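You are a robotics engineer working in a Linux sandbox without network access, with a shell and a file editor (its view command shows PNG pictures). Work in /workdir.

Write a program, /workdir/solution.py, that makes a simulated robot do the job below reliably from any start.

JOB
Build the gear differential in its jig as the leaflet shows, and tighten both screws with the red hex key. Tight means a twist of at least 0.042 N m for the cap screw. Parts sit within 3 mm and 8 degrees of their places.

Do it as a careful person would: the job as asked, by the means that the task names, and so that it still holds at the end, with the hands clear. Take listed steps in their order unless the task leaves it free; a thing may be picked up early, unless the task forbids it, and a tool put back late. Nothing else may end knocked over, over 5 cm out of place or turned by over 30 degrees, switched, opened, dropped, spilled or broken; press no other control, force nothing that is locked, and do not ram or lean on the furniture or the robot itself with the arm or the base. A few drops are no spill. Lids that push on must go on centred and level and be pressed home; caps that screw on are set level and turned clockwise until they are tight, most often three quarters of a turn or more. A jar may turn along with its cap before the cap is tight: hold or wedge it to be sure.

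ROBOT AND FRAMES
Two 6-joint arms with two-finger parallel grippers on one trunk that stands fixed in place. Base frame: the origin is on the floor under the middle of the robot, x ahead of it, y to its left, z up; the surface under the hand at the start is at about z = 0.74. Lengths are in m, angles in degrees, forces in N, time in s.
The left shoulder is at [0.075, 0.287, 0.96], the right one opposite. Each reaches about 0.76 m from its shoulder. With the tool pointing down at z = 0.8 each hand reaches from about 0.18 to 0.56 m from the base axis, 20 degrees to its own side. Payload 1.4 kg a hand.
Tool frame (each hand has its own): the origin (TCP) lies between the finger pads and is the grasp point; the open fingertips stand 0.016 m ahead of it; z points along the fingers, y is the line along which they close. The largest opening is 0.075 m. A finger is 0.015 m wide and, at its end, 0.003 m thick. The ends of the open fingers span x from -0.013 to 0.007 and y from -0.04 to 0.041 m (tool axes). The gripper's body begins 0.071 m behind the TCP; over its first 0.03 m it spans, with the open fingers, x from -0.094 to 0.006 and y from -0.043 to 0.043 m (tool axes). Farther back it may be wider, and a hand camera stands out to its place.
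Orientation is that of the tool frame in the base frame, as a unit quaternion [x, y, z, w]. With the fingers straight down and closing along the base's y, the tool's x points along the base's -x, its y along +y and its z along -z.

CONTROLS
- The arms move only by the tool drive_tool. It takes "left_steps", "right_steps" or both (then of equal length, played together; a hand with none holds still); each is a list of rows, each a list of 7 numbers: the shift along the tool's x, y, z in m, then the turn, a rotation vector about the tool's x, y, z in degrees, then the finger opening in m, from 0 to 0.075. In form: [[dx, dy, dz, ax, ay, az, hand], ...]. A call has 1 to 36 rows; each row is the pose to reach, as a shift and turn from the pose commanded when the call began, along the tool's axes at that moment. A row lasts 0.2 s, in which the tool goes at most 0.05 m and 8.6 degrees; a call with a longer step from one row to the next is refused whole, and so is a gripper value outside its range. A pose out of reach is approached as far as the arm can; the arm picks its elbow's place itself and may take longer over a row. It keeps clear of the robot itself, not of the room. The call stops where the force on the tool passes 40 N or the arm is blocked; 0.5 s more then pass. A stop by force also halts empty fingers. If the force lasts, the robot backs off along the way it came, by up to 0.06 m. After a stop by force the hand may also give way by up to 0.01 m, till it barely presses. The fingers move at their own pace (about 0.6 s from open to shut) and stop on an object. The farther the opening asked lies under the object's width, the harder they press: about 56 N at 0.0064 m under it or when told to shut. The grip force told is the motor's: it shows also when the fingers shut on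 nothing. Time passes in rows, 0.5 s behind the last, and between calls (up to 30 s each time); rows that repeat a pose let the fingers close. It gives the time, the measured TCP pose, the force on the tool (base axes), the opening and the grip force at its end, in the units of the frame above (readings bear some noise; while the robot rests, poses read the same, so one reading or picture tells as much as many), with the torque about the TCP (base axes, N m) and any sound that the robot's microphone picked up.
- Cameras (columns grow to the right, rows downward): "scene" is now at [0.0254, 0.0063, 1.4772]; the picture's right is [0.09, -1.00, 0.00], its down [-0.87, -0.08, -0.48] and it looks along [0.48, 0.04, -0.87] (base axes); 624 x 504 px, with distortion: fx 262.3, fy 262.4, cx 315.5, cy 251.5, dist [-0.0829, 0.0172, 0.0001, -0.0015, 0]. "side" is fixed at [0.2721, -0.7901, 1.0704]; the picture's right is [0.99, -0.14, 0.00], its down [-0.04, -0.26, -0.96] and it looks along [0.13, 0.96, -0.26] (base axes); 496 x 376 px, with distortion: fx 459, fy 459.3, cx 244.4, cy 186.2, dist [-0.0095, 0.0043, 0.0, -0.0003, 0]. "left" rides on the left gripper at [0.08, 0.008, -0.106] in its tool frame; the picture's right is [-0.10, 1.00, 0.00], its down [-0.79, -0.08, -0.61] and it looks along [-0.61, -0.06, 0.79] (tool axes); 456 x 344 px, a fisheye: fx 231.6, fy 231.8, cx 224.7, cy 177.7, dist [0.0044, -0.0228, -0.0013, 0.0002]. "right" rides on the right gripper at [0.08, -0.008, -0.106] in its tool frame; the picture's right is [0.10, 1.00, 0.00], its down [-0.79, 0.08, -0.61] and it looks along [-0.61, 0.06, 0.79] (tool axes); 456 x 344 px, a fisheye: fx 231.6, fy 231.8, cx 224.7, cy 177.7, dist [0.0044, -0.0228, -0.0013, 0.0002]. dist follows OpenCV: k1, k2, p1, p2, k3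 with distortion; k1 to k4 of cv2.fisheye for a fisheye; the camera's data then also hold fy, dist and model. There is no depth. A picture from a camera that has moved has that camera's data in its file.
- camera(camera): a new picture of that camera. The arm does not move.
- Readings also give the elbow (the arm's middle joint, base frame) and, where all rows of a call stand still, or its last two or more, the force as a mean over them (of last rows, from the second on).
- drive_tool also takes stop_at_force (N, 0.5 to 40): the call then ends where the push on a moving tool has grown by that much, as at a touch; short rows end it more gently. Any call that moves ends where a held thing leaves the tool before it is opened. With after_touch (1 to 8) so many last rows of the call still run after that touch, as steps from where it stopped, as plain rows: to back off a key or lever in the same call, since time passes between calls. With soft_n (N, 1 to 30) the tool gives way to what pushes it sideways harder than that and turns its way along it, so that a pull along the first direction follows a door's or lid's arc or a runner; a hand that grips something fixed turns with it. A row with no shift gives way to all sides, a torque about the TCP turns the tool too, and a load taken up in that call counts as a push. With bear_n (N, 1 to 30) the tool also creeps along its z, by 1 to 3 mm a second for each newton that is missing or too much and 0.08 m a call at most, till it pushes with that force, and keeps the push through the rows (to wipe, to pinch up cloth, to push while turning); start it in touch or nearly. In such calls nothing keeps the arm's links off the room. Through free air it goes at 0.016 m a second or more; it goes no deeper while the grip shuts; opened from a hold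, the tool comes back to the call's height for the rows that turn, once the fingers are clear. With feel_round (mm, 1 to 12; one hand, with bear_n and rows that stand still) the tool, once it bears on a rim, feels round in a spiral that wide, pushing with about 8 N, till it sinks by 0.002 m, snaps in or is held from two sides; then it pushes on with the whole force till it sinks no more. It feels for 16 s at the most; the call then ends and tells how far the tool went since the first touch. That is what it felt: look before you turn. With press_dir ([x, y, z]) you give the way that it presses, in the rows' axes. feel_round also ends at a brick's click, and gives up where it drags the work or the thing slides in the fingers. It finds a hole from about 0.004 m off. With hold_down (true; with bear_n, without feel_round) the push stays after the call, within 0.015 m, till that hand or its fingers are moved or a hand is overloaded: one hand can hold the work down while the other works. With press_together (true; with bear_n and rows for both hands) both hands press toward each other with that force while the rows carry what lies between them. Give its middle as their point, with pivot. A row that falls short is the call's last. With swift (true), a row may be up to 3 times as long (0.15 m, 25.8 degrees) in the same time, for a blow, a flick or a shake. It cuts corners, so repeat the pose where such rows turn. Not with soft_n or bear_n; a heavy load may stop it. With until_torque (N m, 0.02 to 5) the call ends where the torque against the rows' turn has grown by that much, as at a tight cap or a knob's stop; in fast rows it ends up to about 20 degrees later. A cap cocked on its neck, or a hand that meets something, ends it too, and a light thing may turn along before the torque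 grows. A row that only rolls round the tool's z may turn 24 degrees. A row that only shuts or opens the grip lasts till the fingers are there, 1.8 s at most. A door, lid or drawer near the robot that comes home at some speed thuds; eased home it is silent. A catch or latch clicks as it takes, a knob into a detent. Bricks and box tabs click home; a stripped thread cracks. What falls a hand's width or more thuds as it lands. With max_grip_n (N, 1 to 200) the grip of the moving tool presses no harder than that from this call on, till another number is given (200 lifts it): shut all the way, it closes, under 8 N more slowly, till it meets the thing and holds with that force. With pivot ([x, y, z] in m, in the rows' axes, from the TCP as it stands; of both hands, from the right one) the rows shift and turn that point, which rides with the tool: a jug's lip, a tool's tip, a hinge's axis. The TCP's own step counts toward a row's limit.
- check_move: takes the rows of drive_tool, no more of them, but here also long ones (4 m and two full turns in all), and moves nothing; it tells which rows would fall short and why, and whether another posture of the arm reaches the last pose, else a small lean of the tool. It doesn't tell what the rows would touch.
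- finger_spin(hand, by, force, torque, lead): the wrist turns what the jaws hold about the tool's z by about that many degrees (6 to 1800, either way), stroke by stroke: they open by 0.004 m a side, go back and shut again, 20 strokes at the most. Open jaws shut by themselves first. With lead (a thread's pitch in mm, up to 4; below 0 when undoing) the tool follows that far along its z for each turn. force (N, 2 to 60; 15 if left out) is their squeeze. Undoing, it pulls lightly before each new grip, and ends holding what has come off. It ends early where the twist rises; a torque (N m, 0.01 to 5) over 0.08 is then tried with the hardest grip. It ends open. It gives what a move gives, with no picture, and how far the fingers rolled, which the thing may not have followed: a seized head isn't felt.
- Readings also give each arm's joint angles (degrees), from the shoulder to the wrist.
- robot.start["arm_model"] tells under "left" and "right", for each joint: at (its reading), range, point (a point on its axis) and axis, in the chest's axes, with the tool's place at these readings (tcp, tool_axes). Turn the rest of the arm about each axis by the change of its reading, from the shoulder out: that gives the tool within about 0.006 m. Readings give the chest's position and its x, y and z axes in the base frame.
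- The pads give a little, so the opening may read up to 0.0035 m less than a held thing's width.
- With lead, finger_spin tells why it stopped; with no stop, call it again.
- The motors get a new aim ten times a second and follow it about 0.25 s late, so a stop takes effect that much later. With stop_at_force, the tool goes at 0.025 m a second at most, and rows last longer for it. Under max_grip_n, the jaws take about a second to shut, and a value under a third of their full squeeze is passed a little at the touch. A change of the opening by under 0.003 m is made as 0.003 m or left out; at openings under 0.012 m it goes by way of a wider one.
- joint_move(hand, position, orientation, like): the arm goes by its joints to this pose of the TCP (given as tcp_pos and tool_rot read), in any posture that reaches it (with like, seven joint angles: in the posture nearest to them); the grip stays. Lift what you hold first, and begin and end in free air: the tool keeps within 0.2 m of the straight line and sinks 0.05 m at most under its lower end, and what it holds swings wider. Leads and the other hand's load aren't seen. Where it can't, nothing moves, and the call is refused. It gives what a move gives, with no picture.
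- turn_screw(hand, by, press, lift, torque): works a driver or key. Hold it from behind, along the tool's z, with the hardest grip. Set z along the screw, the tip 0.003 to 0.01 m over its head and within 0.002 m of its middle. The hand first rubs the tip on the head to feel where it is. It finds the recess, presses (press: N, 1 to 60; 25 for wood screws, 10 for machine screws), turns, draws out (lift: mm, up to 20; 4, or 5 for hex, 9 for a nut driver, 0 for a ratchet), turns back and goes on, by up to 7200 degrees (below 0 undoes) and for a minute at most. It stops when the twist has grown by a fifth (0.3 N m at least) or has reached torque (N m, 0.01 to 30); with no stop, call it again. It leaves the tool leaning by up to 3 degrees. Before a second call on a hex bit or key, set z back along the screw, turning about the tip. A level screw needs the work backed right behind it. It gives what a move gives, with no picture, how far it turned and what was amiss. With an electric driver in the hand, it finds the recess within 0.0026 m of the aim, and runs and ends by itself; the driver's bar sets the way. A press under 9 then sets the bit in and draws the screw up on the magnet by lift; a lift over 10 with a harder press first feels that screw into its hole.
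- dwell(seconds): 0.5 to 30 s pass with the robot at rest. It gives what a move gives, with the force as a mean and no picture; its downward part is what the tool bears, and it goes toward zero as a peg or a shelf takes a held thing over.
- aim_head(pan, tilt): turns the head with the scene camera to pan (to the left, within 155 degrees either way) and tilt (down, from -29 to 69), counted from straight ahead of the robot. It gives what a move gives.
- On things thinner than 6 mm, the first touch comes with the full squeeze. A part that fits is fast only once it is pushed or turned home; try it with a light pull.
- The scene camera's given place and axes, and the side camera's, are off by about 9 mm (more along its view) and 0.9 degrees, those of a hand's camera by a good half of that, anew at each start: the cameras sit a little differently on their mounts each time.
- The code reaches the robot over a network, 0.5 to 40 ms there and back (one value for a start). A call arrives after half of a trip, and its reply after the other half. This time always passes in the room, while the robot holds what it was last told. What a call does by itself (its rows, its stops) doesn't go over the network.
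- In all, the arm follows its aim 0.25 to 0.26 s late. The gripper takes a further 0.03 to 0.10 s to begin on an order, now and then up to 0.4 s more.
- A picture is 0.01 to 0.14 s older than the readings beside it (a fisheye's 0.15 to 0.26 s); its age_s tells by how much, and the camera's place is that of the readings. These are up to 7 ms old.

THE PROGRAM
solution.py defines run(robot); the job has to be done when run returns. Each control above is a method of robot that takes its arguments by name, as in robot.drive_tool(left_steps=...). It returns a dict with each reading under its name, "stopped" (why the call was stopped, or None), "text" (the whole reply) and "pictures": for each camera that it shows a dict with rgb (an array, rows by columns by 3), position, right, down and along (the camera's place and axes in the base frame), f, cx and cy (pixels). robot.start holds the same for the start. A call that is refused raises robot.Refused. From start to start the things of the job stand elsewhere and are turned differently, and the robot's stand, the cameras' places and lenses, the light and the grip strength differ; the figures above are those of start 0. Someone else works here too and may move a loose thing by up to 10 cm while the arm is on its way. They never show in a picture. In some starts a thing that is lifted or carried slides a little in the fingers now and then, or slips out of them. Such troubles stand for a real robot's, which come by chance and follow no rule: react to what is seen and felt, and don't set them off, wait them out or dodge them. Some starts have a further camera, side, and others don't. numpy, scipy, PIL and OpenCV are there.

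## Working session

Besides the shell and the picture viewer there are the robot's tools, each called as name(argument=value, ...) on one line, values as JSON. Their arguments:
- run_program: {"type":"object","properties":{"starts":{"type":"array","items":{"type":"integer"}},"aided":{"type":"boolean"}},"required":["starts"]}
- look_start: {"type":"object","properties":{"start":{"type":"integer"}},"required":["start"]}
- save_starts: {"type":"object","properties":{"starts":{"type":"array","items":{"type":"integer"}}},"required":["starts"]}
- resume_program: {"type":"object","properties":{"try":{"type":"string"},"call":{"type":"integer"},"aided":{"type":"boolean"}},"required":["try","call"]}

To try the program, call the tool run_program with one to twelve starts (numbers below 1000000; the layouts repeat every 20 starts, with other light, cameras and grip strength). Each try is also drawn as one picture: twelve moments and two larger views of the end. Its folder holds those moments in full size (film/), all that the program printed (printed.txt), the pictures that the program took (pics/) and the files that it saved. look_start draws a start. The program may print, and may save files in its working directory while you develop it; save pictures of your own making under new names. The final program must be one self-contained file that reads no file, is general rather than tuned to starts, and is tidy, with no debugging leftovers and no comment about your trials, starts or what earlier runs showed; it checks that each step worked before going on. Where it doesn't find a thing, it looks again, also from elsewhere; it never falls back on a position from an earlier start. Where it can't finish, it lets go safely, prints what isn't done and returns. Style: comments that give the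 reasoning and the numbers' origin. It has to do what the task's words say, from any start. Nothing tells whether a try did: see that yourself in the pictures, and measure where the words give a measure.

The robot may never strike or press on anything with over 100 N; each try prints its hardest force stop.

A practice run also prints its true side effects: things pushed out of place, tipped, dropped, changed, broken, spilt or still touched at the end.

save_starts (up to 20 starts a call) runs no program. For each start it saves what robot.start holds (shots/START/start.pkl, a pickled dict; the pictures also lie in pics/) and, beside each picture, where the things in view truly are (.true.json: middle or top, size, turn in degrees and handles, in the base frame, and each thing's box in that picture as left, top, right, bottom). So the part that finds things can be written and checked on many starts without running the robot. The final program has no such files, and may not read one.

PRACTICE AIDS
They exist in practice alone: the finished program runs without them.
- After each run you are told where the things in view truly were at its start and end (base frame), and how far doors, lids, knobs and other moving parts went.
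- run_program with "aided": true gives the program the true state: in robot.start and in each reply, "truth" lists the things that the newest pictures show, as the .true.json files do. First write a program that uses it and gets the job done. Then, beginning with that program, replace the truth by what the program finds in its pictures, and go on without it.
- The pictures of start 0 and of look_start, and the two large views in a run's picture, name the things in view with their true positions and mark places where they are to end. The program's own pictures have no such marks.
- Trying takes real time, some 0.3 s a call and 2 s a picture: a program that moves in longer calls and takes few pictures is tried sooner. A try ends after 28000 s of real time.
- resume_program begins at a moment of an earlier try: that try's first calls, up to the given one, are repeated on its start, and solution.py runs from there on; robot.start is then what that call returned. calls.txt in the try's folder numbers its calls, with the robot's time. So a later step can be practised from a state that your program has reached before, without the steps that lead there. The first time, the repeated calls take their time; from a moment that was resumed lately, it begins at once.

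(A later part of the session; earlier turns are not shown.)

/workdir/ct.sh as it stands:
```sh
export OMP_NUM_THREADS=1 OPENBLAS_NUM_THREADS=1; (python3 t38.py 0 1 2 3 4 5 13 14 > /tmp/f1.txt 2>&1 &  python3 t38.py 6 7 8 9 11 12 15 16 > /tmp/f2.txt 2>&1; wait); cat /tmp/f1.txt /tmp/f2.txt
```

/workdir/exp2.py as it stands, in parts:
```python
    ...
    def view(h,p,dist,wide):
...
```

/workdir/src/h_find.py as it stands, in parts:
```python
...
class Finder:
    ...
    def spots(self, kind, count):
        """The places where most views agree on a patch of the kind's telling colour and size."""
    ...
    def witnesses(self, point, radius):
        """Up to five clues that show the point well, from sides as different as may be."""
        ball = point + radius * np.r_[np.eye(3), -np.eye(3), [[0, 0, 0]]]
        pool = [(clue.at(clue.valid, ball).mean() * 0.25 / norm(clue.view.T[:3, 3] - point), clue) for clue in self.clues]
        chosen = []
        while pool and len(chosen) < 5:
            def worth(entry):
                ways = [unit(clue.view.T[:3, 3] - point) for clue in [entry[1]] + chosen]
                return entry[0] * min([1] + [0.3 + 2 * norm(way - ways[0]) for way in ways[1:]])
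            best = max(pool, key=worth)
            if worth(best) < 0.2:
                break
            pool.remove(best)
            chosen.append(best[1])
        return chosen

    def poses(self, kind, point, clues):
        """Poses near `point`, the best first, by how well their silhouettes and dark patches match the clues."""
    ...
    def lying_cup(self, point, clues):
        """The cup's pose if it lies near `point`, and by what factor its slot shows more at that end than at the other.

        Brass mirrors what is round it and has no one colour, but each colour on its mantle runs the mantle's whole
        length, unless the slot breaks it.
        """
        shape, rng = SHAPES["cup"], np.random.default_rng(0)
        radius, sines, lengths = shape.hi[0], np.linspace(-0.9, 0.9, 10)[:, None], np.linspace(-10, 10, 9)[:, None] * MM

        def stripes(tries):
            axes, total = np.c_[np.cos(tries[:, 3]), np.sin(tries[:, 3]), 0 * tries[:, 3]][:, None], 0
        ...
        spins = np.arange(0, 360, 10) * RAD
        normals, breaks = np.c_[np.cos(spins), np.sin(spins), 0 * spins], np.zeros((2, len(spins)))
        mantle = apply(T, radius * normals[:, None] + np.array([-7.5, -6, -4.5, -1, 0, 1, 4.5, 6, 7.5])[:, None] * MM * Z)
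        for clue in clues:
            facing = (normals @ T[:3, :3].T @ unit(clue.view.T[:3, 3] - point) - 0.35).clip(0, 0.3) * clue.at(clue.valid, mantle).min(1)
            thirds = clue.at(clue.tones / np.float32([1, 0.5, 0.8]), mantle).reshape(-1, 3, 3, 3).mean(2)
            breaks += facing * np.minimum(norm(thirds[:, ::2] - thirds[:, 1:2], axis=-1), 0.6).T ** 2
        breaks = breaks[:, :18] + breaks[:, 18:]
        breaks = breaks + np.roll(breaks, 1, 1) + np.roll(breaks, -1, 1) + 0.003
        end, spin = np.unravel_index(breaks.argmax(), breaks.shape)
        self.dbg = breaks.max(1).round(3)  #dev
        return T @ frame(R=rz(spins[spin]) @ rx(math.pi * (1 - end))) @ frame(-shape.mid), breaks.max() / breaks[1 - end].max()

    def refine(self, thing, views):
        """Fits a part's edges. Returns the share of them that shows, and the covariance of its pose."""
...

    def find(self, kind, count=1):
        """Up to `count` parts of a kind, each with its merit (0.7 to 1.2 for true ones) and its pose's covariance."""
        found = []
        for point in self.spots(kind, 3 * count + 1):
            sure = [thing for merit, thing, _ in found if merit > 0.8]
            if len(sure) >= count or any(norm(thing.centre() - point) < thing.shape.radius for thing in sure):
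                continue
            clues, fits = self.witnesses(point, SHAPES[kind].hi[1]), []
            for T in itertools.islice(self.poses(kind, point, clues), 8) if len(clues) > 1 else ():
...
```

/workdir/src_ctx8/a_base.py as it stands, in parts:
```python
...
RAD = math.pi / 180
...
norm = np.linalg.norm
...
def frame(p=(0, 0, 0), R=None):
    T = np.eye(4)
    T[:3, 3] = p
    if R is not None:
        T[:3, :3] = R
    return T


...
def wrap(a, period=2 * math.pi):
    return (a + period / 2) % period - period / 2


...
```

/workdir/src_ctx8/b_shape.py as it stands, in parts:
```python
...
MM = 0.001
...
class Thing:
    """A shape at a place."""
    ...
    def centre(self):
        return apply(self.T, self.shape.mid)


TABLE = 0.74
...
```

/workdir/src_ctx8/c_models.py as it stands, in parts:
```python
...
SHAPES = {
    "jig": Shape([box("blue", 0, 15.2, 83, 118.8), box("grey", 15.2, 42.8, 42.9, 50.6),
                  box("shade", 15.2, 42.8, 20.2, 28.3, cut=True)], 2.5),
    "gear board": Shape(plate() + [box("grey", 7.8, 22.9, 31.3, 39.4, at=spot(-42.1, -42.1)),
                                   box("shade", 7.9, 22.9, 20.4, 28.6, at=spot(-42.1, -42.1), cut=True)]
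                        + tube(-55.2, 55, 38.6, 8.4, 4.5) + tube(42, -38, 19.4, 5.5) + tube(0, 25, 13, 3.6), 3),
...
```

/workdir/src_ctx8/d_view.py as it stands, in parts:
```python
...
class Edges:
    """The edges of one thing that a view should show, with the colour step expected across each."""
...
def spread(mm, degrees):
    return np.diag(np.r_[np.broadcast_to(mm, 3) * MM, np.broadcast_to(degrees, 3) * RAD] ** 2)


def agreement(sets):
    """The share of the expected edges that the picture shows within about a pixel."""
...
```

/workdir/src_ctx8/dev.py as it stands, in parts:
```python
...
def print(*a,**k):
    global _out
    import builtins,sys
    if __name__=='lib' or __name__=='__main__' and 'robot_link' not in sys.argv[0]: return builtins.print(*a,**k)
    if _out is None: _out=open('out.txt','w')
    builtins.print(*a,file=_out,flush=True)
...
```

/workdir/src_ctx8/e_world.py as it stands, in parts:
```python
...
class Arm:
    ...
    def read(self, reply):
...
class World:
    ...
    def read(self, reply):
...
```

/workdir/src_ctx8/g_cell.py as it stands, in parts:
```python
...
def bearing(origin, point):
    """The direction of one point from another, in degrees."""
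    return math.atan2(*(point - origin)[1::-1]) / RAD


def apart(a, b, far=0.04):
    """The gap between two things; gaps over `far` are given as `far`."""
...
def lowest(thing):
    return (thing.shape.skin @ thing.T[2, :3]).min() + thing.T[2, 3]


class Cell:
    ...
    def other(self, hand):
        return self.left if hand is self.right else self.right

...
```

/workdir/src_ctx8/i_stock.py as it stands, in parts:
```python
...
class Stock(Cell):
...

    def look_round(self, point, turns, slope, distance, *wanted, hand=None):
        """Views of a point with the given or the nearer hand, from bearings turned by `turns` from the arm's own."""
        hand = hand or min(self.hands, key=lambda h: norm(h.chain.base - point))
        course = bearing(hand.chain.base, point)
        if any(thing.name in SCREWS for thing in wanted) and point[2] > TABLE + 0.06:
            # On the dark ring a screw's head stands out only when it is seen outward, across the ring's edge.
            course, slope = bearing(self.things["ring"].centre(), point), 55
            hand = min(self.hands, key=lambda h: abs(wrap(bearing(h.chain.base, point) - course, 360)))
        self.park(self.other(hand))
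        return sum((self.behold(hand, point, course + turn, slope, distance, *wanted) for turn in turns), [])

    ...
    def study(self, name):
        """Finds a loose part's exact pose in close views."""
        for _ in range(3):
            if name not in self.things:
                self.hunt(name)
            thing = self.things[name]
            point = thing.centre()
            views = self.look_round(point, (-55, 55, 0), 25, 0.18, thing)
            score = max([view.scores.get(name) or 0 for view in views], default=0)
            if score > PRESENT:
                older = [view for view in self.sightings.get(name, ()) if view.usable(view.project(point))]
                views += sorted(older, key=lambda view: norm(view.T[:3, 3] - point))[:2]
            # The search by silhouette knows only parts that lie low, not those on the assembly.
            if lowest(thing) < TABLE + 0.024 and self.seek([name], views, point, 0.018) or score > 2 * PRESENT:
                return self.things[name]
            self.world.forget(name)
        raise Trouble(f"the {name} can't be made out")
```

```bash
cd /workdir && cat src/f_motion.py src/g_cell.py
```

```text
# ---------------------------------------------------------------------------- moving

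class Trouble(Exception):
    """A step did not work out."""


class TooNear(Trouble):
    """The robot would not go that near its own body."""


class Spoilt(Trouble):
    """What was built has come apart, so trying the step again is of no use."""


def between(A, B, f):
    return nudge(A, gap(B, A) * f)


def lifted(T, by):
    """T moved by a vector, or straight up by a number."""
    return frame(T[:3, 3] + (by * Z if np.isscalar(by) else by), T[:3, :3])


def turned(T, point, angle):
    """T turned about the vertical through a point."""
    return frame(point, rz(angle)) @ frame(-point) @ T


def heading(T):
    return math.atan2(T[1, 0], T[0, 0])


class Hand(Arm):
    """Drives one arm against its friction.

    A joint stays put until its command is about BAND ahead, then follows that far behind. So the command leads
    each joint by its band while it is to move, and returns to the joint afterwards.
    """

    BAND = np.array([0.3, 1.9, 0.85, 1.1, 0.9, 0.7]) * RAD
    STIFFNESS = np.array([80, 80, 80, 10, 10, 10])  # N m per radian, from pressing on the table
    SCATTER = np.array([0.06, 0.25, 0.4, 0.15, 0.1, 0.1]) * RAD  # of a small step, as the joint breaks free

    def __init__(self, robot, name):
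        super().__init__(robot.start, name)
        self.robot, self.world = robot, None
        self.hold, self.unsure = None, False  # how it holds a part, and whether that needs a second look
        self.aim, self.exact, self.jaws = self.chain.fk(self.q), False, min(self.opening, 0.075)
        # Friction differs from arm to arm, so these are learnt as it moves, for either way round: the lead
        # while gliding, and the lead that breaks a joint free in a short or a long kick.
        self.band = np.array([self.BAND * 0.85] * 2)
        self.stiction = np.array([[self.BAND * 1.35] * 2, [self.BAND * [1.5, 0.9, 1, 1, 1, 1]] * 2])

    def call(self, control, **arguments):
        try:
            reply = getattr(self.robot, control)(**arguments)
        except self.robot.Refused as refusal:
            raise Trouble(str(refusal))
        self.world.read(reply)
        return reply

    def resync(self):
        """Makes the commanded pose known again, after a stop or a control that chose its own way. Free air only."""
        for rise in (0, 0.004, 0.01):
            T = lifted(self.chain.fk(self.q), rise)
            try:
                self.call("joint_move", hand=self.name, position=T[:3, 3].tolist(), like=self.chain.reading(self.q),
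                          orientation=Rotation.from_matrix(T[:3, :3]).as_quat().tolist())
                self.aim, self.exact = T, True
                return
            except Trouble:
                continue

    def play(self, commands):
        """Runs rows through these commanded joints. Returns the last reply."""
        poses = [self.aim]
        for q in commands:
            T, last = self.chain.fk(np.clip(q, self.chain.lo + 0.003, self.chain.hi - 0.003)), poses[-1]
            step = gap(T, last)
            n = math.ceil(max(norm(step[:3]) / 0.048, norm(step[3:]) / (8.3 * RAD), 1e-9))
            poses += [between(last, T, (i + 1) / n) for i in range(n)]
        for first in range(0, len(poses) - 1, 36):
            part = [inv(poses[first]) @ T for T in poses[first + 1:first + 37]]
            rows = [[*D[:3, 3], *(rotvec(D) / RAD), self.jaws] for D in part]
            reply = self.call("drive_tool", **{self.name + "_steps": np.array(rows).tolist()})
            if reply["stopped"] or "out of reach" in reply["text"]:
                self.aim, self.exact = self.chain.fk(self.q), False
                kind = TooNear if "robot's body" in reply["text"] else Trouble
                raise kind(reply["stopped"] or f"the {self.name} arm fell short")
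        self.aim = poses[-1]
        return reply

    def lead(self, q, force, tip):
        """How far the command must lie beyond the joints q to exert `force` at the point `tip` of the tool."""
        T, pts, axes = self.chain.links(q)
        return np.cross(axes, apply(T, tip) - pts) @ force / self.STIFFNESS

    def follow(self, poses):
        """The joints for a row of true poses."""
        path = [self.joints_for(T, 1.5 * RAD) for T in poses]
        if any(q is None for q in path):
            raise Trouble(f"the {self.name} arm can't reach there")

    def line(self, goal):
        """True poses along the straight line from here to `goal`."""
        start = self.tool()
        step = gap(goal, start)
        n = math.ceil(max(norm(step[:3]) / 0.008, norm(step[3:]) / (4 * RAD), 1e-9))
        return [between(start, goal, (i + 1) / n) for i in range(n)]

    def paced(self, path, pace):
        """The joint path from the present pose, cut into rows of `pace` metres that start and end gently."""
        path = np.array([self.q] + list(path))
        poses = [self.chain.fk(q) for q in path]
        steps = np.array([gap(b, a) for a, b in zip(poses, poses[1:])])
        # A nearly stretched arm begins to swing if its elbow is hurried, so the elbow's way counts for more there.
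        elbow = 0.2 * np.abs(np.diff(path[:, 2])) / np.sin((path[1:, 2] - self.chain.crank).clip(0.1, math.pi / 2))
        length = np.max([norm(steps[:, :3], axis=1), 0.3 * norm(steps[:, 3:], axis=1), elbow], 0)
        length = np.r_[0, np.cumsum(length + 1e-9)]
        n = math.ceil(length[-1] / pace)
        speed = np.minimum(1, np.minimum(np.arange(1, n + 3), np.arange(n + 2, 0, -1)) / 2.5) if n > 1 else np.ones(1)
        marks = np.r_[0, np.cumsum(speed)] / speed.sum() * length[-1]
        return np.array([np.interp(marks, length, column) for column in path.T]).T

    def led(self, path):
        """The commands that take the joints along a path (after its first point) in spite of their friction."""
        way = np.clip(np.diff(path, axis=0) / (0.04 * RAD), -1, 1)
        return path[1:] + way * np.where(way > 0, self.band[1], self.band[0])

    def glide(self, path, pace=0.03, free=True):
        """Follows a joint path and comes to rest, so that a picture taken next is a still one."""
        path = self.paced(path, pace)
        commands = list(self.led(path))
        reply = self.play(commands + commands[-1:] * 2 + [path[-1]])
        if self.exact and free:
            last = path[-1] - path[max(0, len(path) - 5)]
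            which = (last > 0).astype(int), range(6)
            clear = (np.abs(last) > 0.5 * RAD) & (last * (path[-1] - path[-2]) > 0.03 * RAD * np.abs(last))
            self.band[which] += 0.5 * np.clip((path[-1] - self.q) * np.sign(last), -0.8 * RAD, 0.8 * RAD) * clear
            self.band = np.clip(self.band, 0.3 * self.BAND, 1.8 * self.BAND)
        if (np.abs(self.q - path[-1]) > self.BAND + 1.2 * RAD).any():
            print("glide off", self.name, (self.q - path[-1]) / RAD, reply["stopped"], reply["text"][:200].split("left_tcp")[0])  #dev
        return reply

    def slide(self, goal, pace=0.02, free=True):
        return self.glide(self.follow(self.line(goal)), pace, free)

    def withdraw(self, goal):
        """Slides toward `goal` as far as the arm can."""
        poses = list(itertools.takewhile(lambda T: self.joints_for(T, 1.5 * RAD) is not None, self.line(goal)))
        if poses:
            self.glide(self.follow(poses), 0.01, False)

    def inch(self, step):
        """Turns joints by small amounts, each with a short kick that barely breaks it free."""
        before, long = self.q, (np.abs(step) > 0.7 * RAD) | (np.arange(6) == 0)
        which, gain = (long.astype(int), (step > 0).astype(int), range(6)), np.where(long, 1.0, 0.5)
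        kick, rows = np.sign(step) * self.stiction[which] + step / gain, np.where(long, 3, 1)
        self.play([before + np.where(rows > i, kick, step) for i in range(rows[step != 0].max() + 2)])
        short = np.abs(step) - np.sign(step) * (self.q - before)
        self.stiction[which] += 0.5 * np.clip(short / gain, -0.4 * RAD, 0.4 * RAD)
        self.stiction = np.clip(self.stiction, 0.5 * self.BAND, 2.4 * self.BAND)

    def settle(self, goal, point, allow, tries=8):
        """Brings the tool to the true pose `goal` within `allow` (shift at `point`, turn; base axes).

        Each round uses only the joints whose gain outweighs their scatter. Returns whether it got there.
        """
        for _ in range(tries):
            T = self.tool()
            tip = apply(inv(goal), point)
            error = np.r_[point - apply(T, tip), gap(goal, T)[3:]] / allow
            if np.abs(error).max() < 1 or _ == tries - 1: print("  settle", _, (error * allow * SC).round(2))  #dev
            if np.abs(error).max() < 1:
                return True
            J = self.chain.jacobian(self.q)
            J[:3] += np.cross(J[3:].T, apply(T, tip) - T[:3, 3]).T
            J, best = J / allow[:, None], (3 * norm(error) ** 2, None)
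            for choice in range(1, 64):
                used = np.array([choice >> j & 1 for j in range(6)], bool)
                step = np.zeros(6)
                step[used] = np.linalg.solve(J[:, used].T @ J[:, used] + np.eye(used.sum()) * (0.2 / RAD) ** 2, J[:, used].T @ error)
                cost = 3 * norm(error - J @ step) ** 2 + ((J * self.SCATTER)[:, used] ** 2).sum()
                if cost < best[0]:
                    best = cost, step
            if best[0] > 2.7 * norm(error) ** 2:
                print("  settle gives up", _, (error * allow * SC).round(2))  #dev
                break
            self.inch(best[1])
        return False

    def downward(self, point):
        """How a point that rides on the tool moves as the shoulder joint alone turns by a radian."""
        _, pts, axes = self.chain.links(self.q)
        return np.cross(axes[1], point - pts[1])

    def touch_down(self, point, depth, force):
        """Lowers a point on the tool by `depth` and bears on with `force`.

        Joints that start together break free at different moments, which sends the tool a millimetre astray.
        The shoulder alone keeps to its arc.
        """
        q, tip = self.q, apply(inv(self.tool()), point)
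        step = np.eye(6)[1] * (self.band[1, 1] - depth / self.downward(point)[2])
        self.play([q + step + self.lead(q, -push * Z, tip) for push in (force / 3, force)])

    def stir(self, point, push, force):
        """Bears down on a point of the tool with `force`, while a sideways `push` goes round and round it."""
        q, tip = self.q, apply(inv(self.tool()), point)
        pushes = [push * rz(a * RAD) @ X for a in range(0, 541, 45)] + [0, 0]
        self.play([q + self.lead(q, side - force * Z, tip) for side in pushes])

    def press_round(self, T, point, start, end, force):
        """Turns the tool round the vertical through a point on it, bearing down there.

        The angles count from the pose T. Whatever the tool is now off that way is made up for as it goes.
        """
        share = np.linspace(0, 1, 2 + int(abs(end - start) / (6.7 * RAD)))
        path, tip = self.follow(turned(T, point, start + (end - start) * f) for f in share), apply(inv(T), point)
        path += np.outer(1 - share, self.q - path[0])
        commands = [command + self.lead(q, -force * Z, tip) for q, command in zip(path[1:], self.led(path))]
        self.play(commands + commands[-1:])

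    def grip(self, opening, force=200, wait=5):
        self.jaws = opening
        return self.call("drive_tool", **{self.name + "_steps": [[0, 0, 0, 0, 0, 0, opening]] * wait}, max_grip_n=force)


# ---------------------------------------------------------------------------- the work place

KIND = {"jig": "jig", "gear board": "gear board", "flange board": "flange board", "case": "case", "lower sun": "sun",
        "cross": "cross", "upper sun": "sun", "gasket": "gasket", "ring": "ring", "first screw": "screw",
        "second screw": "screw", "key": "key", "bearing": "bearing", "cup": "cup"}
MARKS = ("jig", "gear board", "flange board")
SCREWS = ("first screw", "second screw")
FIRM = 0.42  # share of its edges that a thing must show for a picture to be steadied by it
LIMB = 0.045  # half the thickness of an arm's links
# The robot won't be sent within x = 0.167, z = 0.86 of its own stand; commands lead the tool by another 12 mm.
STAND = np.array([0.178, 0.875])


def pointing(p, roll=0.0, pitch=0.0, side=0.0):
    """A tool frame at p with the fingers down, rolled about the vertical, then leaned (degrees)."""
    return frame(p, rz(roll * RAD) @ rx(side * RAD) @ ry((180 - pitch) * RAD))


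def bearing(origin, point):
    """The direction of one point from another, in degrees."""
    return math.atan2(*(point - origin)[1::-1]) / RAD


def apart(a, b, far=0.04):
    """The gap between two things; gaps over `far` are given as `far`."""
    if norm(a.centre() - b.centre()) > a.shape.radius + b.shape.radius + far:
        return far
    for one, other in ((a, b), (b, a)):
        pts = apply(inv(other.T) @ one.T, one.shape.skin)
        pts = pts[((pts > other.shape.lo - far) & (pts < other.shape.hi + far)).all(1)]
        if len(pts):
            far = min(far, other.shape.distance(pts).min())
    return far


def mean(scores):
    return sum(scores.values()) / max(1, len(scores))


def lowest(thing):
    return (thing.shape.skin @ thing.T[2, :3]).min() + thing.T[2, 3]


class Cell:
    """Both hands in their surroundings: looking, and getting about without touching anything."""

    def __init__(self, robot):
        self.robot, self.rng, self.walls = robot, np.random.default_rng(0), []
        self.left, self.right = self.hands = Hand(robot, "left"), Hand(robot, "right")
        self.world = self.left.world = self.right.world = World(self.hands, KIND)
        self.things = self.world.things
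        self.stand = STAND.copy()
        self.firm = list(MARKS)  # things whose places can be trusted to steady a picture

    def other(self, hand):
        return self.left if hand is self.right else self.right

    def picture(self, hand):
        view = View(self.robot.camera(camera=hand.name)["pictures"][hand.name])
        view.T = hand.tool() @ hand.eye()
        # The gripper's rails hide all below a third of a focal length; the lens's circle ends at 0.98.
        y, x = np.indices(view.free.shape)
        view.free[(y > view.c[1] + 0.3 * view.f[1]) | (np.hypot(x - view.c[0], y - view.c[1]) > 0.96 * view.f[0])] = 0
        view.balance()
        return view

    def steady(self, hand, view, firm):
        """Finds a picture's camera by firm things. Returns the share of its edges that each visible one shows."""
        view.T, scores = hand.tool() @ hand.eye(), {}
        if self.world.orient(hand, view, firm):
            for thing in firm:
                self.world.last = None  #dev
                scores[thing.name] = self.world.measure(hand, view, thing, FIRM)
                view.last[thing.name] = self.world.last  #dev
        return {name: score for name, score in scores.items() if score is not None}

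    def look(self, hand, *wanted):
        """Takes a picture, finds its camera by the firm things, then measures the wanted ones. Returns the view."""
        view, world = self.picture(hand), self.world
        eye = world.slot[hand.name].start + 12
        if world.P.diagonal()[eye:eye + 3].max() > (0.6 * MM) ** 2 and not world.held(hand):
            world.measure(hand, view, hand.body()[0], 0.4)
        away = {self.things[name]: norm(self.things[name].centre() - view.T[:3, 3]) for name in self.firm}
        firm = [t for t in away if t not in wanted and (t.name in MARKS or away[t] < 0.26)]
        firm.sort(key=lambda t: away[t] / math.sqrt(t.shape.radius))
        view.last = {}  #dev
        before, scores = world.state(), self.steady(hand, view, firm)
        # A poor match may mean that the arm is farther off than was thought, so it gets a wider search.
        if mean(scores) < 0.55:
            first = world.state()
            world.restore(before)
            world.shake(hand)
            wider = self.steady(hand, view, firm)
            print("   relocate", scores and round(mean(scores), 2), round(mean(wider), 2))  #dev
            if mean(wider) > max(FIRM, mean(scores) + 0.1):
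                scores = wider
            else:
                world.restore(first)
        view.scores, view.steady = scores, max(scores.values(), default=0) >= FIRM
        # The boards lie loose, so one that fails to match where the jig does may have been pushed.
        for board in (t for t in firm if scores.get(t.name, 1) < 0.25 and t.name in MARKS and scores.get("jig", 0) > 0.55):
            before = world.state()
            world.loosen(board, spread([10, 10, 0], [0, 0, 5]))
            if (world.measure(hand, view, board, 0.6) or 0) < 0.6:
                world.restore(before)
            else: print("   BOARD MOVED", board.name, world.last[0] * SC)  #dev
        for thing in wanted:
            world.last = None  #dev
            scores[thing.name] = world.measure(hand, view, thing, 0.28 if view.steady else 0.5)
            view.last[thing.name] = world.last  #dev
        view.T, view.own, view.cache = hand.tool() @ hand.eye(), world.scene(hand)[len(self.things):], {}
        dev_look(self, hand, view, wanted)  #dev
        return view

    def limbs(self, hand, q):
        pts = hand.chain.links(q + hand.bend(q, hand.fix))[1]
        pts[0] = pts[0] - 0.16 * Z  # the shoulder stands on a post
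        return np.concatenate([np.linspace(pts[i], pts[i + 1], n) for i, n in ((0, 4), (1, 6), (2, 6), (3, 2))])

    def room(self, hand, q, fingers=None, load=None, skip=(), far=0.04):
        """The least gap between the arm at the joints q, with `load` (a thing and its grip), and all else."""
        T, other = hand.tool(q), self.other(hand)
        own = hand.body(T, fingers) + ([load[0].at(T @ load[1])] if load else [])
        rest = [t for t in self.things.values() if t.name not in skip and t.name != own[-1].name] + self.walls
        if "flange board" in self.things and "key" not in self.things:
            rest.append(Thing("key", KEY_ROOM, self.things["flange board"].T))
        limbs = self.limbs(hand, q)
        far = min([far] + [lowest(t) - TABLE for t in own] + [t.distance(limbs).min() - LIMB for t in self.walls]
                  + [(t.distance(limbs[:7]) - 0.012 * (np.arange(7) < 4)).min() - LIMB for t in own])
        if T[0, 3] < 0.4:
            out = min((apply(t.T, t.shape.skin)[:, ::2] - self.stand).max(1).min() for t in hand.body(hand.chain.fk(q), fingers))
            far = far if out > 0 else min(far, out)
        if other.name not in skip:
            theirs, body = self.limbs(other, other.q), other.body()
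            # The robot refuses to come near itself, so the arms keep a further 15 mm apart.
            far = min([far + 0.015, norm(limbs[:, None] - theirs, axis=2).min() - 2 * LIMB]
                      + [t.distance(limbs).min() - LIMB for t in body] + [t.distance(theirs).min() - LIMB for t in own]
                      + [apart(a, b, far + 0.015) for a in own for b in body]) - 0.015
        for a in own:
            for b in rest:
                far = apart(a, b, far)
        return far

    def load(self, hand):
        thing = self.world.held(hand)
        return thing and (thing, self.world.grips[thing.name][1])

    def raised(self, hand, q, height):
        """Joints for the pose at q lifted by `height`, drawn in toward the shoulder as far as the reach needs."""
        T = hand.tool(q)
        inward = unit((hand.chain.base - T[:3, 3]) * [1, 1, 0])
        tries = (hand.joints_for(lifted(T, height * (Z + k * inward)), 1.5 * RAD) for k in (0, 0.25, 0.5, 1))
        return next((found for found in tries if found is not None), None)

    def route(self, hand, goal):
        """A joint path to the joints `goal` that keeps 25 mm from everything, or as much as its ends allow; or None.

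        It also keeps 60 mm over the table, above any part that is not where it was last seen.
        """
        load = self.load(hand)
        fingers = None if load else finger_shape(max(hand.opening, hand.jaws))
        ends = [min(0.025, self.room(hand, q, fingers, load)) for q in (hand.q, goal)]
        places = [hand.tool(q)[:3, 3] for q in (hand.q, goal)]
        ceiling = TABLE + 0.06 + max(0.016, places[0][2] - lowest(load[0]) if load else 0)

        def spare(corners, least):
            worst, path = 1.0, []
            for a, b in zip(corners, corners[1:]):
                path += list(np.linspace(a, b, 2 + int(np.abs(b - a) @ [1, 1, 1, 0.6, 0.6, 0.4] / (3 * RAD)))[1:])
            for i in self.rng.permutation(len(path)):
                p = hand.tool(path[i])[:3, 3]
                need = min([0.025] + [end - 0.003 + 0.25 * norm(p - place) for end, place in zip(ends, places)])
                height = min([ceiling] + [place[2] - 0.003 + 0.5 * norm((p - place)[:2]) for place in places])
                worst = min(worst, self.room(hand, path[i], fingers, load, far=0.026) - need, (p[2] - height) / 3)
                if worst < least:
                    break
            return worst, path

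        best = -1.0, None
        heights = [(0, 0), (0.04, 0), (0, 0.04), (0.04, 0.04), (0.08, 0.04), (0.04, 0.08), (0.09, 0.09), (0.14, 0.14)]
        for i, (up, down) in enumerate(heights + list(self.rng.uniform(0, 0.14, (40, 2)))):
            corners = [hand.q, self.raised(hand, hand.q, up), self.raised(hand, goal, down), goal]
            if i >= len(heights):
                corners.insert(2, hand.joints_for(pointing(self.rng.uniform([0.2, -0.15, 0.92], [0.42, 0.15, 1.05])
                                                           + hand.chain.base[1] * Y, self.rng.uniform(-60, 60))))
            best = max(best, spare([q for q in corners if q is not None], best[0]), key=lambda found: found[0])
            if best[0] >= 0:
                break
        if best[0] < 0: print("route", hand.name, i, round(best[0] * 1e3, 1), np.round(ends, 3))  #dev
        return best[1] if best[0] > -0.012 else None

    def travel(self, hand, goal, must=True):
        """Takes the hand through free air to the true pose `goal`. Returns whether there was a way."""
        if not hand.exact:
            hand.resync()
        path = self.route(hand, hand.follow([goal])[0])
        if path:
            hand.glide(path, 0.03 if self.world.held(hand) else 0.04)
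        elif must:
            raise Trouble(f"the {hand.name} arm has no free way")
        return bool(path)

    def park(self, hand):
        place = pointing([0.25, math.copysign(0.42, hand.chain.base[1]), 0.98])
        if norm(hand.tool()[:3, 3] - place[:3, 3]) > 0.04:
            self.travel(hand, place)

    def behold(self, hand, point, course, slope, distance, *wanted, across=0.0):
        """Looks at `point` from about that distance, along a ray of about that course and slope from the vertical.

        The point comes to lie 22 degrees above the picture's middle, clear of the fingers; `across` is the tangent
        of an angle by which it, and the ray, go to the side. Returns the view in a list, which is empty if there is
        no such view or its camera's place stays unknown.
        """
        eye = hand.eye()
        ray = eye[:3, :3] @ unit([across, -0.4, 1])
        changes = itertools.product(range(-120, 121, 20), range(-30, 31, 10), (0, 0.025, 0.05, 0.09), (0, -20, 20))
        blocks = [t for t in [*self.things.values(), *self.other(hand).body()] if t.distance(point) > 0.025]
        refusals = 0
        for turn, lean, farther, side in sorted(changes, key=lambda c: norm(np.array(c) / [40, 15, 0.03, 15])):
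            T = pointing(point, course + turn, slope + lean - 15, side) @ frame(-eye[:3, 3] - ray * (distance + farther))
            q, camera = hand.joints_for(T, 6 * RAD), apply(T, eye[:3, 3])
            if (q is not None and refusals < 3 and q[3] > 0
                    and self.room(hand, q, SHAPES["open"], self.load(hand), far=0.025) >= 0.025
                    and trace(blocks, camera, unit(point - camera)[None])[0][0] > distance + farther - 0.03):
                hand.jaws = hand.jaws if self.world.held(hand) else 0.075
                self.dbg = turn, lean, farther, side, (q / RAD).round()  #dev
                if not self.travel(hand, T, False):
                    refusals += 1
                    continue
                view = self.look(hand, *wanted)
                return [view] if view.steady else []
        return []
```

```bash
cd /workdir && python3 - <<'E'
import re
p='src/h_find.py';s=open(p).read()
old=s[s.index('    def find(self, kind, count=1):'):s.index('        chosen = []\n        for merit, thing, cov in sorted(found')]
new='''    def merit(self, thing, score, clues):
        """How well a part, of whose edges the share `score` shows, is borne out: 0.7 to 1.2 for true ones."""
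        # It has to rest on something, without sinking into anything.
        rest = min([lowest(thing) - TABLE] + [apart(thing, other) for other in self.known])
        cover, shown = self.cover(thing, clues)
        print("     pose %.2f %.2f" % (cover, score), len(clues), round(shown, 1), (thing.centre() * 1e3).round(1), "tilt %.0f" % (math.acos(thing.T[2, 2]) / RAD), "rest %.1f" % (rest * 1e3))  #dev
        return (score + 0.4 * cover) * min(1, 0.5 + 0.2 * shown) - 0.04 * max(0, rest / MM - 2) - 0.08 * max(0, -rest / MM - 1.5)

    def identify(self, kind, point):
        """The part of a kind that best fits what is seen at `point`, in a list, as (merit, part, covariance)."""
        clues, fits = self.witnesses(point, SHAPES[kind].hi[1]), []
        if len(clues) < 2:
            return []
        for T in itertools.islice(self.poses(kind, point, clues), 8):
            if len(fits) >= 4 and max(fit[0] for fit in fits) > 0.75:
                break
            thing = Thing(kind, SHAPES[kind], T)
            score, cov = self.refine(thing, [clue.view for clue in clues])
            fits.append((self.merit(thing, score, clues), thing, cov))
        if kind == "cup":
            # A lying cup's edges are faint, so it falls short of a standing one's merit by about 0.3.
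            thing = Thing(kind, SHAPES[kind], self.lying_cup(point, clues))
            score = agreement([Edges(clue.view, thing, self.known) for clue in clues])
            fits = [fit for fit in fits if fit[1].T[2, 2] > 0.7]
            fits.append((self.merit(thing, score, clues) + 0.3, thing, spread([0.7, 0.7, 0.2], [0.5, 0.5, 1.5])))
        return sorted(fits, key=lambda fit: -fit[0])[:1]

    def find(self, kind, count=1):
        """Up to `count` parts of a kind, each as (merit, part, covariance)."""
        found = []
        for point in self.spots(kind, 3 * count + 1):
            sure = [thing for merit, thing, _ in found if merit > 0.8]
            if len(sure) < count and all(norm(thing.centre() - point) > thing.shape.radius for thing in sure):
                found += self.identify(kind, point)
'''
s=s.replace(old,new)
s=s.replace('''        """The cup's pose if it lies near `point`, and by what factor its slot shows more at that end than at the other.
''','''        """The cup's pose if it lies near `point`.
''')
s=s.replace(''' @ frame(-shape.mid), breaks.max() / breaks[1 - end].max()''',''' @ frame(-shape.mid)''')
s=s.replace("breaks = breaks + np.roll(breaks, 1, 1) + np.roll(breaks, -1, 1) + 0.003","breaks = breaks + np.roll(breaks, 1, 1) + np.roll(breaks, -1, 1)")
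s=s.replace('''        self.dbg = breaks.max(1).round(3)  #dev
''','''        self.dbg = breaks.max(1).round(3)  #dev
        print("     lying cup", self.dbg, round(best[0, 3] / RAD), end)  #dev
''')
open(p,'w').write(s)
p='src/i_stock.py';s=open(p).read()
s=s.replace('''            score = max([view.scores.get(name) or 0 for view in views], default=0)
''','''            if name == "cup" and thing.T[2, 2] < 0.7:
                # A slot that lies level shows only from the side.
                hand = self.nearer(point)
                turn = wrap(bearing(np.zeros(3), thing.T[:3, 2]) + 90 - bearing(hand.chain.base, point), 180)
                views += self.look_round(point, (turn - 20, turn + 20), 55, 0.17, thing)
            score = max([view.scores.get(name) or 0 for view in views], default=0)
''')
s=s.replace('''        hand = hand or min(self.hands, key=lambda h: norm(h.chain.base - point))
''','''        hand = hand or self.nearer(point)
''')
s=s.replace('''    def look_round(self''','''    def nearer(self, point):
        return min(self.hands, key=lambda hand: norm(hand.chain.base - point))

    def look_round(self''')
open(p,'w').write(s)
E
grep -n "def wrap" -A4 src/a_base.py; bash ct.sh
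```

```text
59:def wrap(a, period=2 * math.pi):
60-    return (a + period / 2) % period - period / 2
61-
62-
63-def nudge(T, d):
036 82 L2 survey [13, 15] 0.86 [-0.1  0.5 -0. ] tilt 90/88 az 173 spin 60 [0.05 0.6 ] 4s
036 82 L2 study [1067, 1069, 1071, 13, 15] 0.78 [-0.4  0.2 -0. ] tilt 90/88 az 173 spin 70 [1.5   0.072] 20s
036 82 L2 rand [92, 85, 97, 13, 15] 0.72 [ 0.2  1.3 -0. ] tilt 90/88 az 174 spin 70 [0.049 1.567] 13s
036 82 L2 rand [95, 185, 81, 13, 15] 0.88 [-0.1  0.4 -0. ] tilt 90/88 az 173 spin 70 [1.45  0.052] 9s
033 62 L2 survey [13, 15] 0.86 [ 0.6 -0.2 -0. ] tilt 90/88 az 172 spin 70 [0.573 0.039] 3s
033 62 L2 rand [89, 87, 99, 13, 15] 0.86 [ 1.  0. -0.] tilt 90/88 az 173 spin 70 [0.044 1.568] 9s
033 62 L2 rand [97, 150, 35, 13, 15] 0.91 [ 0.9 -0.1 -0. ] tilt 90/88 az 173 spin 70 [1.363 0.11 ] 9s
031 42 L2 survey [13, 15] 0.82 [-0.   0.8 -0. ] tilt 90/88 az 174 spin 70 [0.013 0.562] 3s
031 42 L2 rand [128, 126, 131, 13, 15] 0.72 [ 0.1  1.6 -0. ] tilt 90/88 az 174 spin 70 [0.019 1.569] 15s
031 42 L2 rand [129, 133, 41, 13, 15] 0.92 [-0.1  0.7 -0. ] tilt 90/88 az 174 spin 70 [1.459 0.02 ] 9s
036 84 L4 rand [236, 203, 297, 14] 1.06 [-0.4 -0.3 -0. ] tilt 90/90 az -178 spin 80 [1.296 0.012] 5s
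036 84 L4 rand [297, 325, 175, 14] 1.08 [-0.4 -0.2 -0. ] tilt 90/90 az -179 spin 80 [1.296 0.009] 5s
033 64 L4 rand [509, 483, 1078, 15] 0.98 [ 0.  -0.9 -0. ] tilt 90/90 az -180 spin 80 [1.262 0.014] 7s
033 64 L4 rand [1078, 1269, 199, 15] 0.98 [ 0.3 -1.1 -0. ] tilt 90/90 az -179 spin 80 [1.241 0.01 ] 7s
036 87 L7 survey [9, 13, 15] 0.88 [-0.2  0.4  0.7] tilt 0/0 az -44 spin 0 [0.734 0.555] 4s
036 87 L7 study [1621, 1623, 1625, 13, 15] 0.84 [ 0.2 -0.4 -0.5] tilt 0/0 az 123 spin 0 [0.928 1.563] 7s
036 87 L7 rand [161, 145, 201, 9, 13] 0.78 [0.1 0.  0.7] tilt 0/0 az 63 spin 0 [0.969 1.338] 20s
036 87 L7 rand [203, 1080, 37, 9, 13] 0.73 [ 0.8 -0.1 -0.6] tilt 0/0 az -164 spin 0 [1.065 1.233] 17s
036 92 L12 survey [15, 17] 0.71 [-0.2 -1.   0.5] tilt 0/0 az -159 spin 0 [0.383 0.627] 13s
036 92 L12 study [976, 978, 980, 17, 15] 0.81 [-0.  -0.8 -0.2] tilt 0/0 az -165 spin 0 [1.492 1.043] 5s
036 92 L12 rand [90, 88, 202, 15, 17] 0.64 [ 0.  -0.5 -0.7] tilt 0/0 az -169 spin 0 [1.273 1.128] 23s
036 92 L12 rand [202, 213, 78, 15, 17] 0.66 [ 0.2 -0.2 -1.3] tilt 0/0 az 163 spin 0 [0.962 1.421] 17s
036 86 L6 survey [15, 17] 0.58 [-1.8 -1.4 -0. ] tilt 90/90 az 79 spin 30 [0.039 0.354] 10s
036 86 L6 rand [182, 171, 218, 15, 17] 0.61 [-1.7 -1.5 -0. ] tilt 90/90 az 81 spin 40 [0.047 1.066] 13s
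036 86 L6 rand [220, 240, 127, 15, 17] 0.63 [-2.1 -1.4 -0. ] tilt 90/90 az 82 spin 40 [0.045 0.868] 24s
033 66 L6 survey [13, 15] 0.61 [-0.9 -0.5 -0. ] tilt 90/90 az -117 spin 40 [0.275 0.27 ] 14s
033 66 L6 rand [180, 162, 200, 13, 15] 0.77 [-0.7 -1.2 -0. ] tilt 90/90 az 84 spin 40 [0.04  1.126] 23s
033 66 L6 rand [200, 208, 131, 13, 15] 0.74 [-0.9 -1.5 -0. ] tilt 90/90 az 84 spin 40 [0.038 0.92 ] 31s
036 99 L19 survey [9, 11, 13, 15] 0.85 [-1.1  0.1 -0. ] tilt 90/88 az -102 spin 50 [0.033 0.018] 24s
036 99 L19 study [1545, 1547, 1549, 11, 13] 0.76 [-1.2  0.1 -0. ] tilt 90/88 az -101 spin 40 [0.038 0.031] 16s
036 99 L19 rand [366, 127, 916, 9, 11] 0.81 [-1.2  0.8 -0. ] tilt 90/88 az -102 spin 30 [0.057 0.018] 9s
036 99 L19 rand [916, 1122, 35, 9, 11] 0.89 [-0.6  0.6 -0. ] tilt 90/88 az -101 spin 0 [0.178 0.024] 21s
012 22 L2 survey [13, 15] 0.76 [-0.1  2.  -0. ] tilt 90/88 az 173 spin 70 [0.648 0.021] 4s
012 26 L6 survey [15, 17] 0.81 [-0.4 -1.1 -0. ] tilt 90/90 az 82 spin 30 [0.033 0.496] 2s
012 31 L11 survey [9, 11, 13] 0.73 [-0.9  0.3 -0. ] tilt 90/90 az 90 spin 20 [0.1   0.079] 11s
036 95 L15 survey [9, 13, 15] 1.04 [-0.2 -0.2  0.6] tilt 0/0 az -175 spin 0 [0.247 0.789] 2s
036 95 L15 study [2645, 2647, 2649, 13, 15] 0.96 [ 0.3 -0.5 -0.8] tilt 0/0 az 154 spin 0 [0.831 1.319] 5s
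036 95 L15 rand [226, 202, 392, 9, 13] 0.96 [-0.1 -0.5  0.4] tilt 0/0 az -168 spin 0 [0.835 0.928] 4s
036 95 L15 rand [396, 986, 152, 9, 13] 0.86 [ 0.2 -0.3 -0.5] tilt 0/0 az -169 spin 0 [0.944 1.002] 4s
036 81 L1 survey [9, 13, 15] 0.75 [-0.3  0.2  0.6] tilt 0/0 az 127 spin 0 [0.944 0.567] 4s
036 81 L1 study [3158, 3160, 3162, 13, 9] 0.75 [-0.1 -0.1 -0.4] tilt 0/0 az 102 spin 0 [1.506 1.149] 13s
036 81 L1 rand [57, 39, 2532, 9, 13] 0.67 [-0.4  0.3  2.4] tilt 0/0 az 79 spin 0 [1.219 0.881] 4s
036 81 L1 rand [2532, 3125, 35, 9, 13] 0.74 [-0.4  0.3  1. ] tilt 0/0 az 62 spin 0 [1.185 1.113] 8s
```

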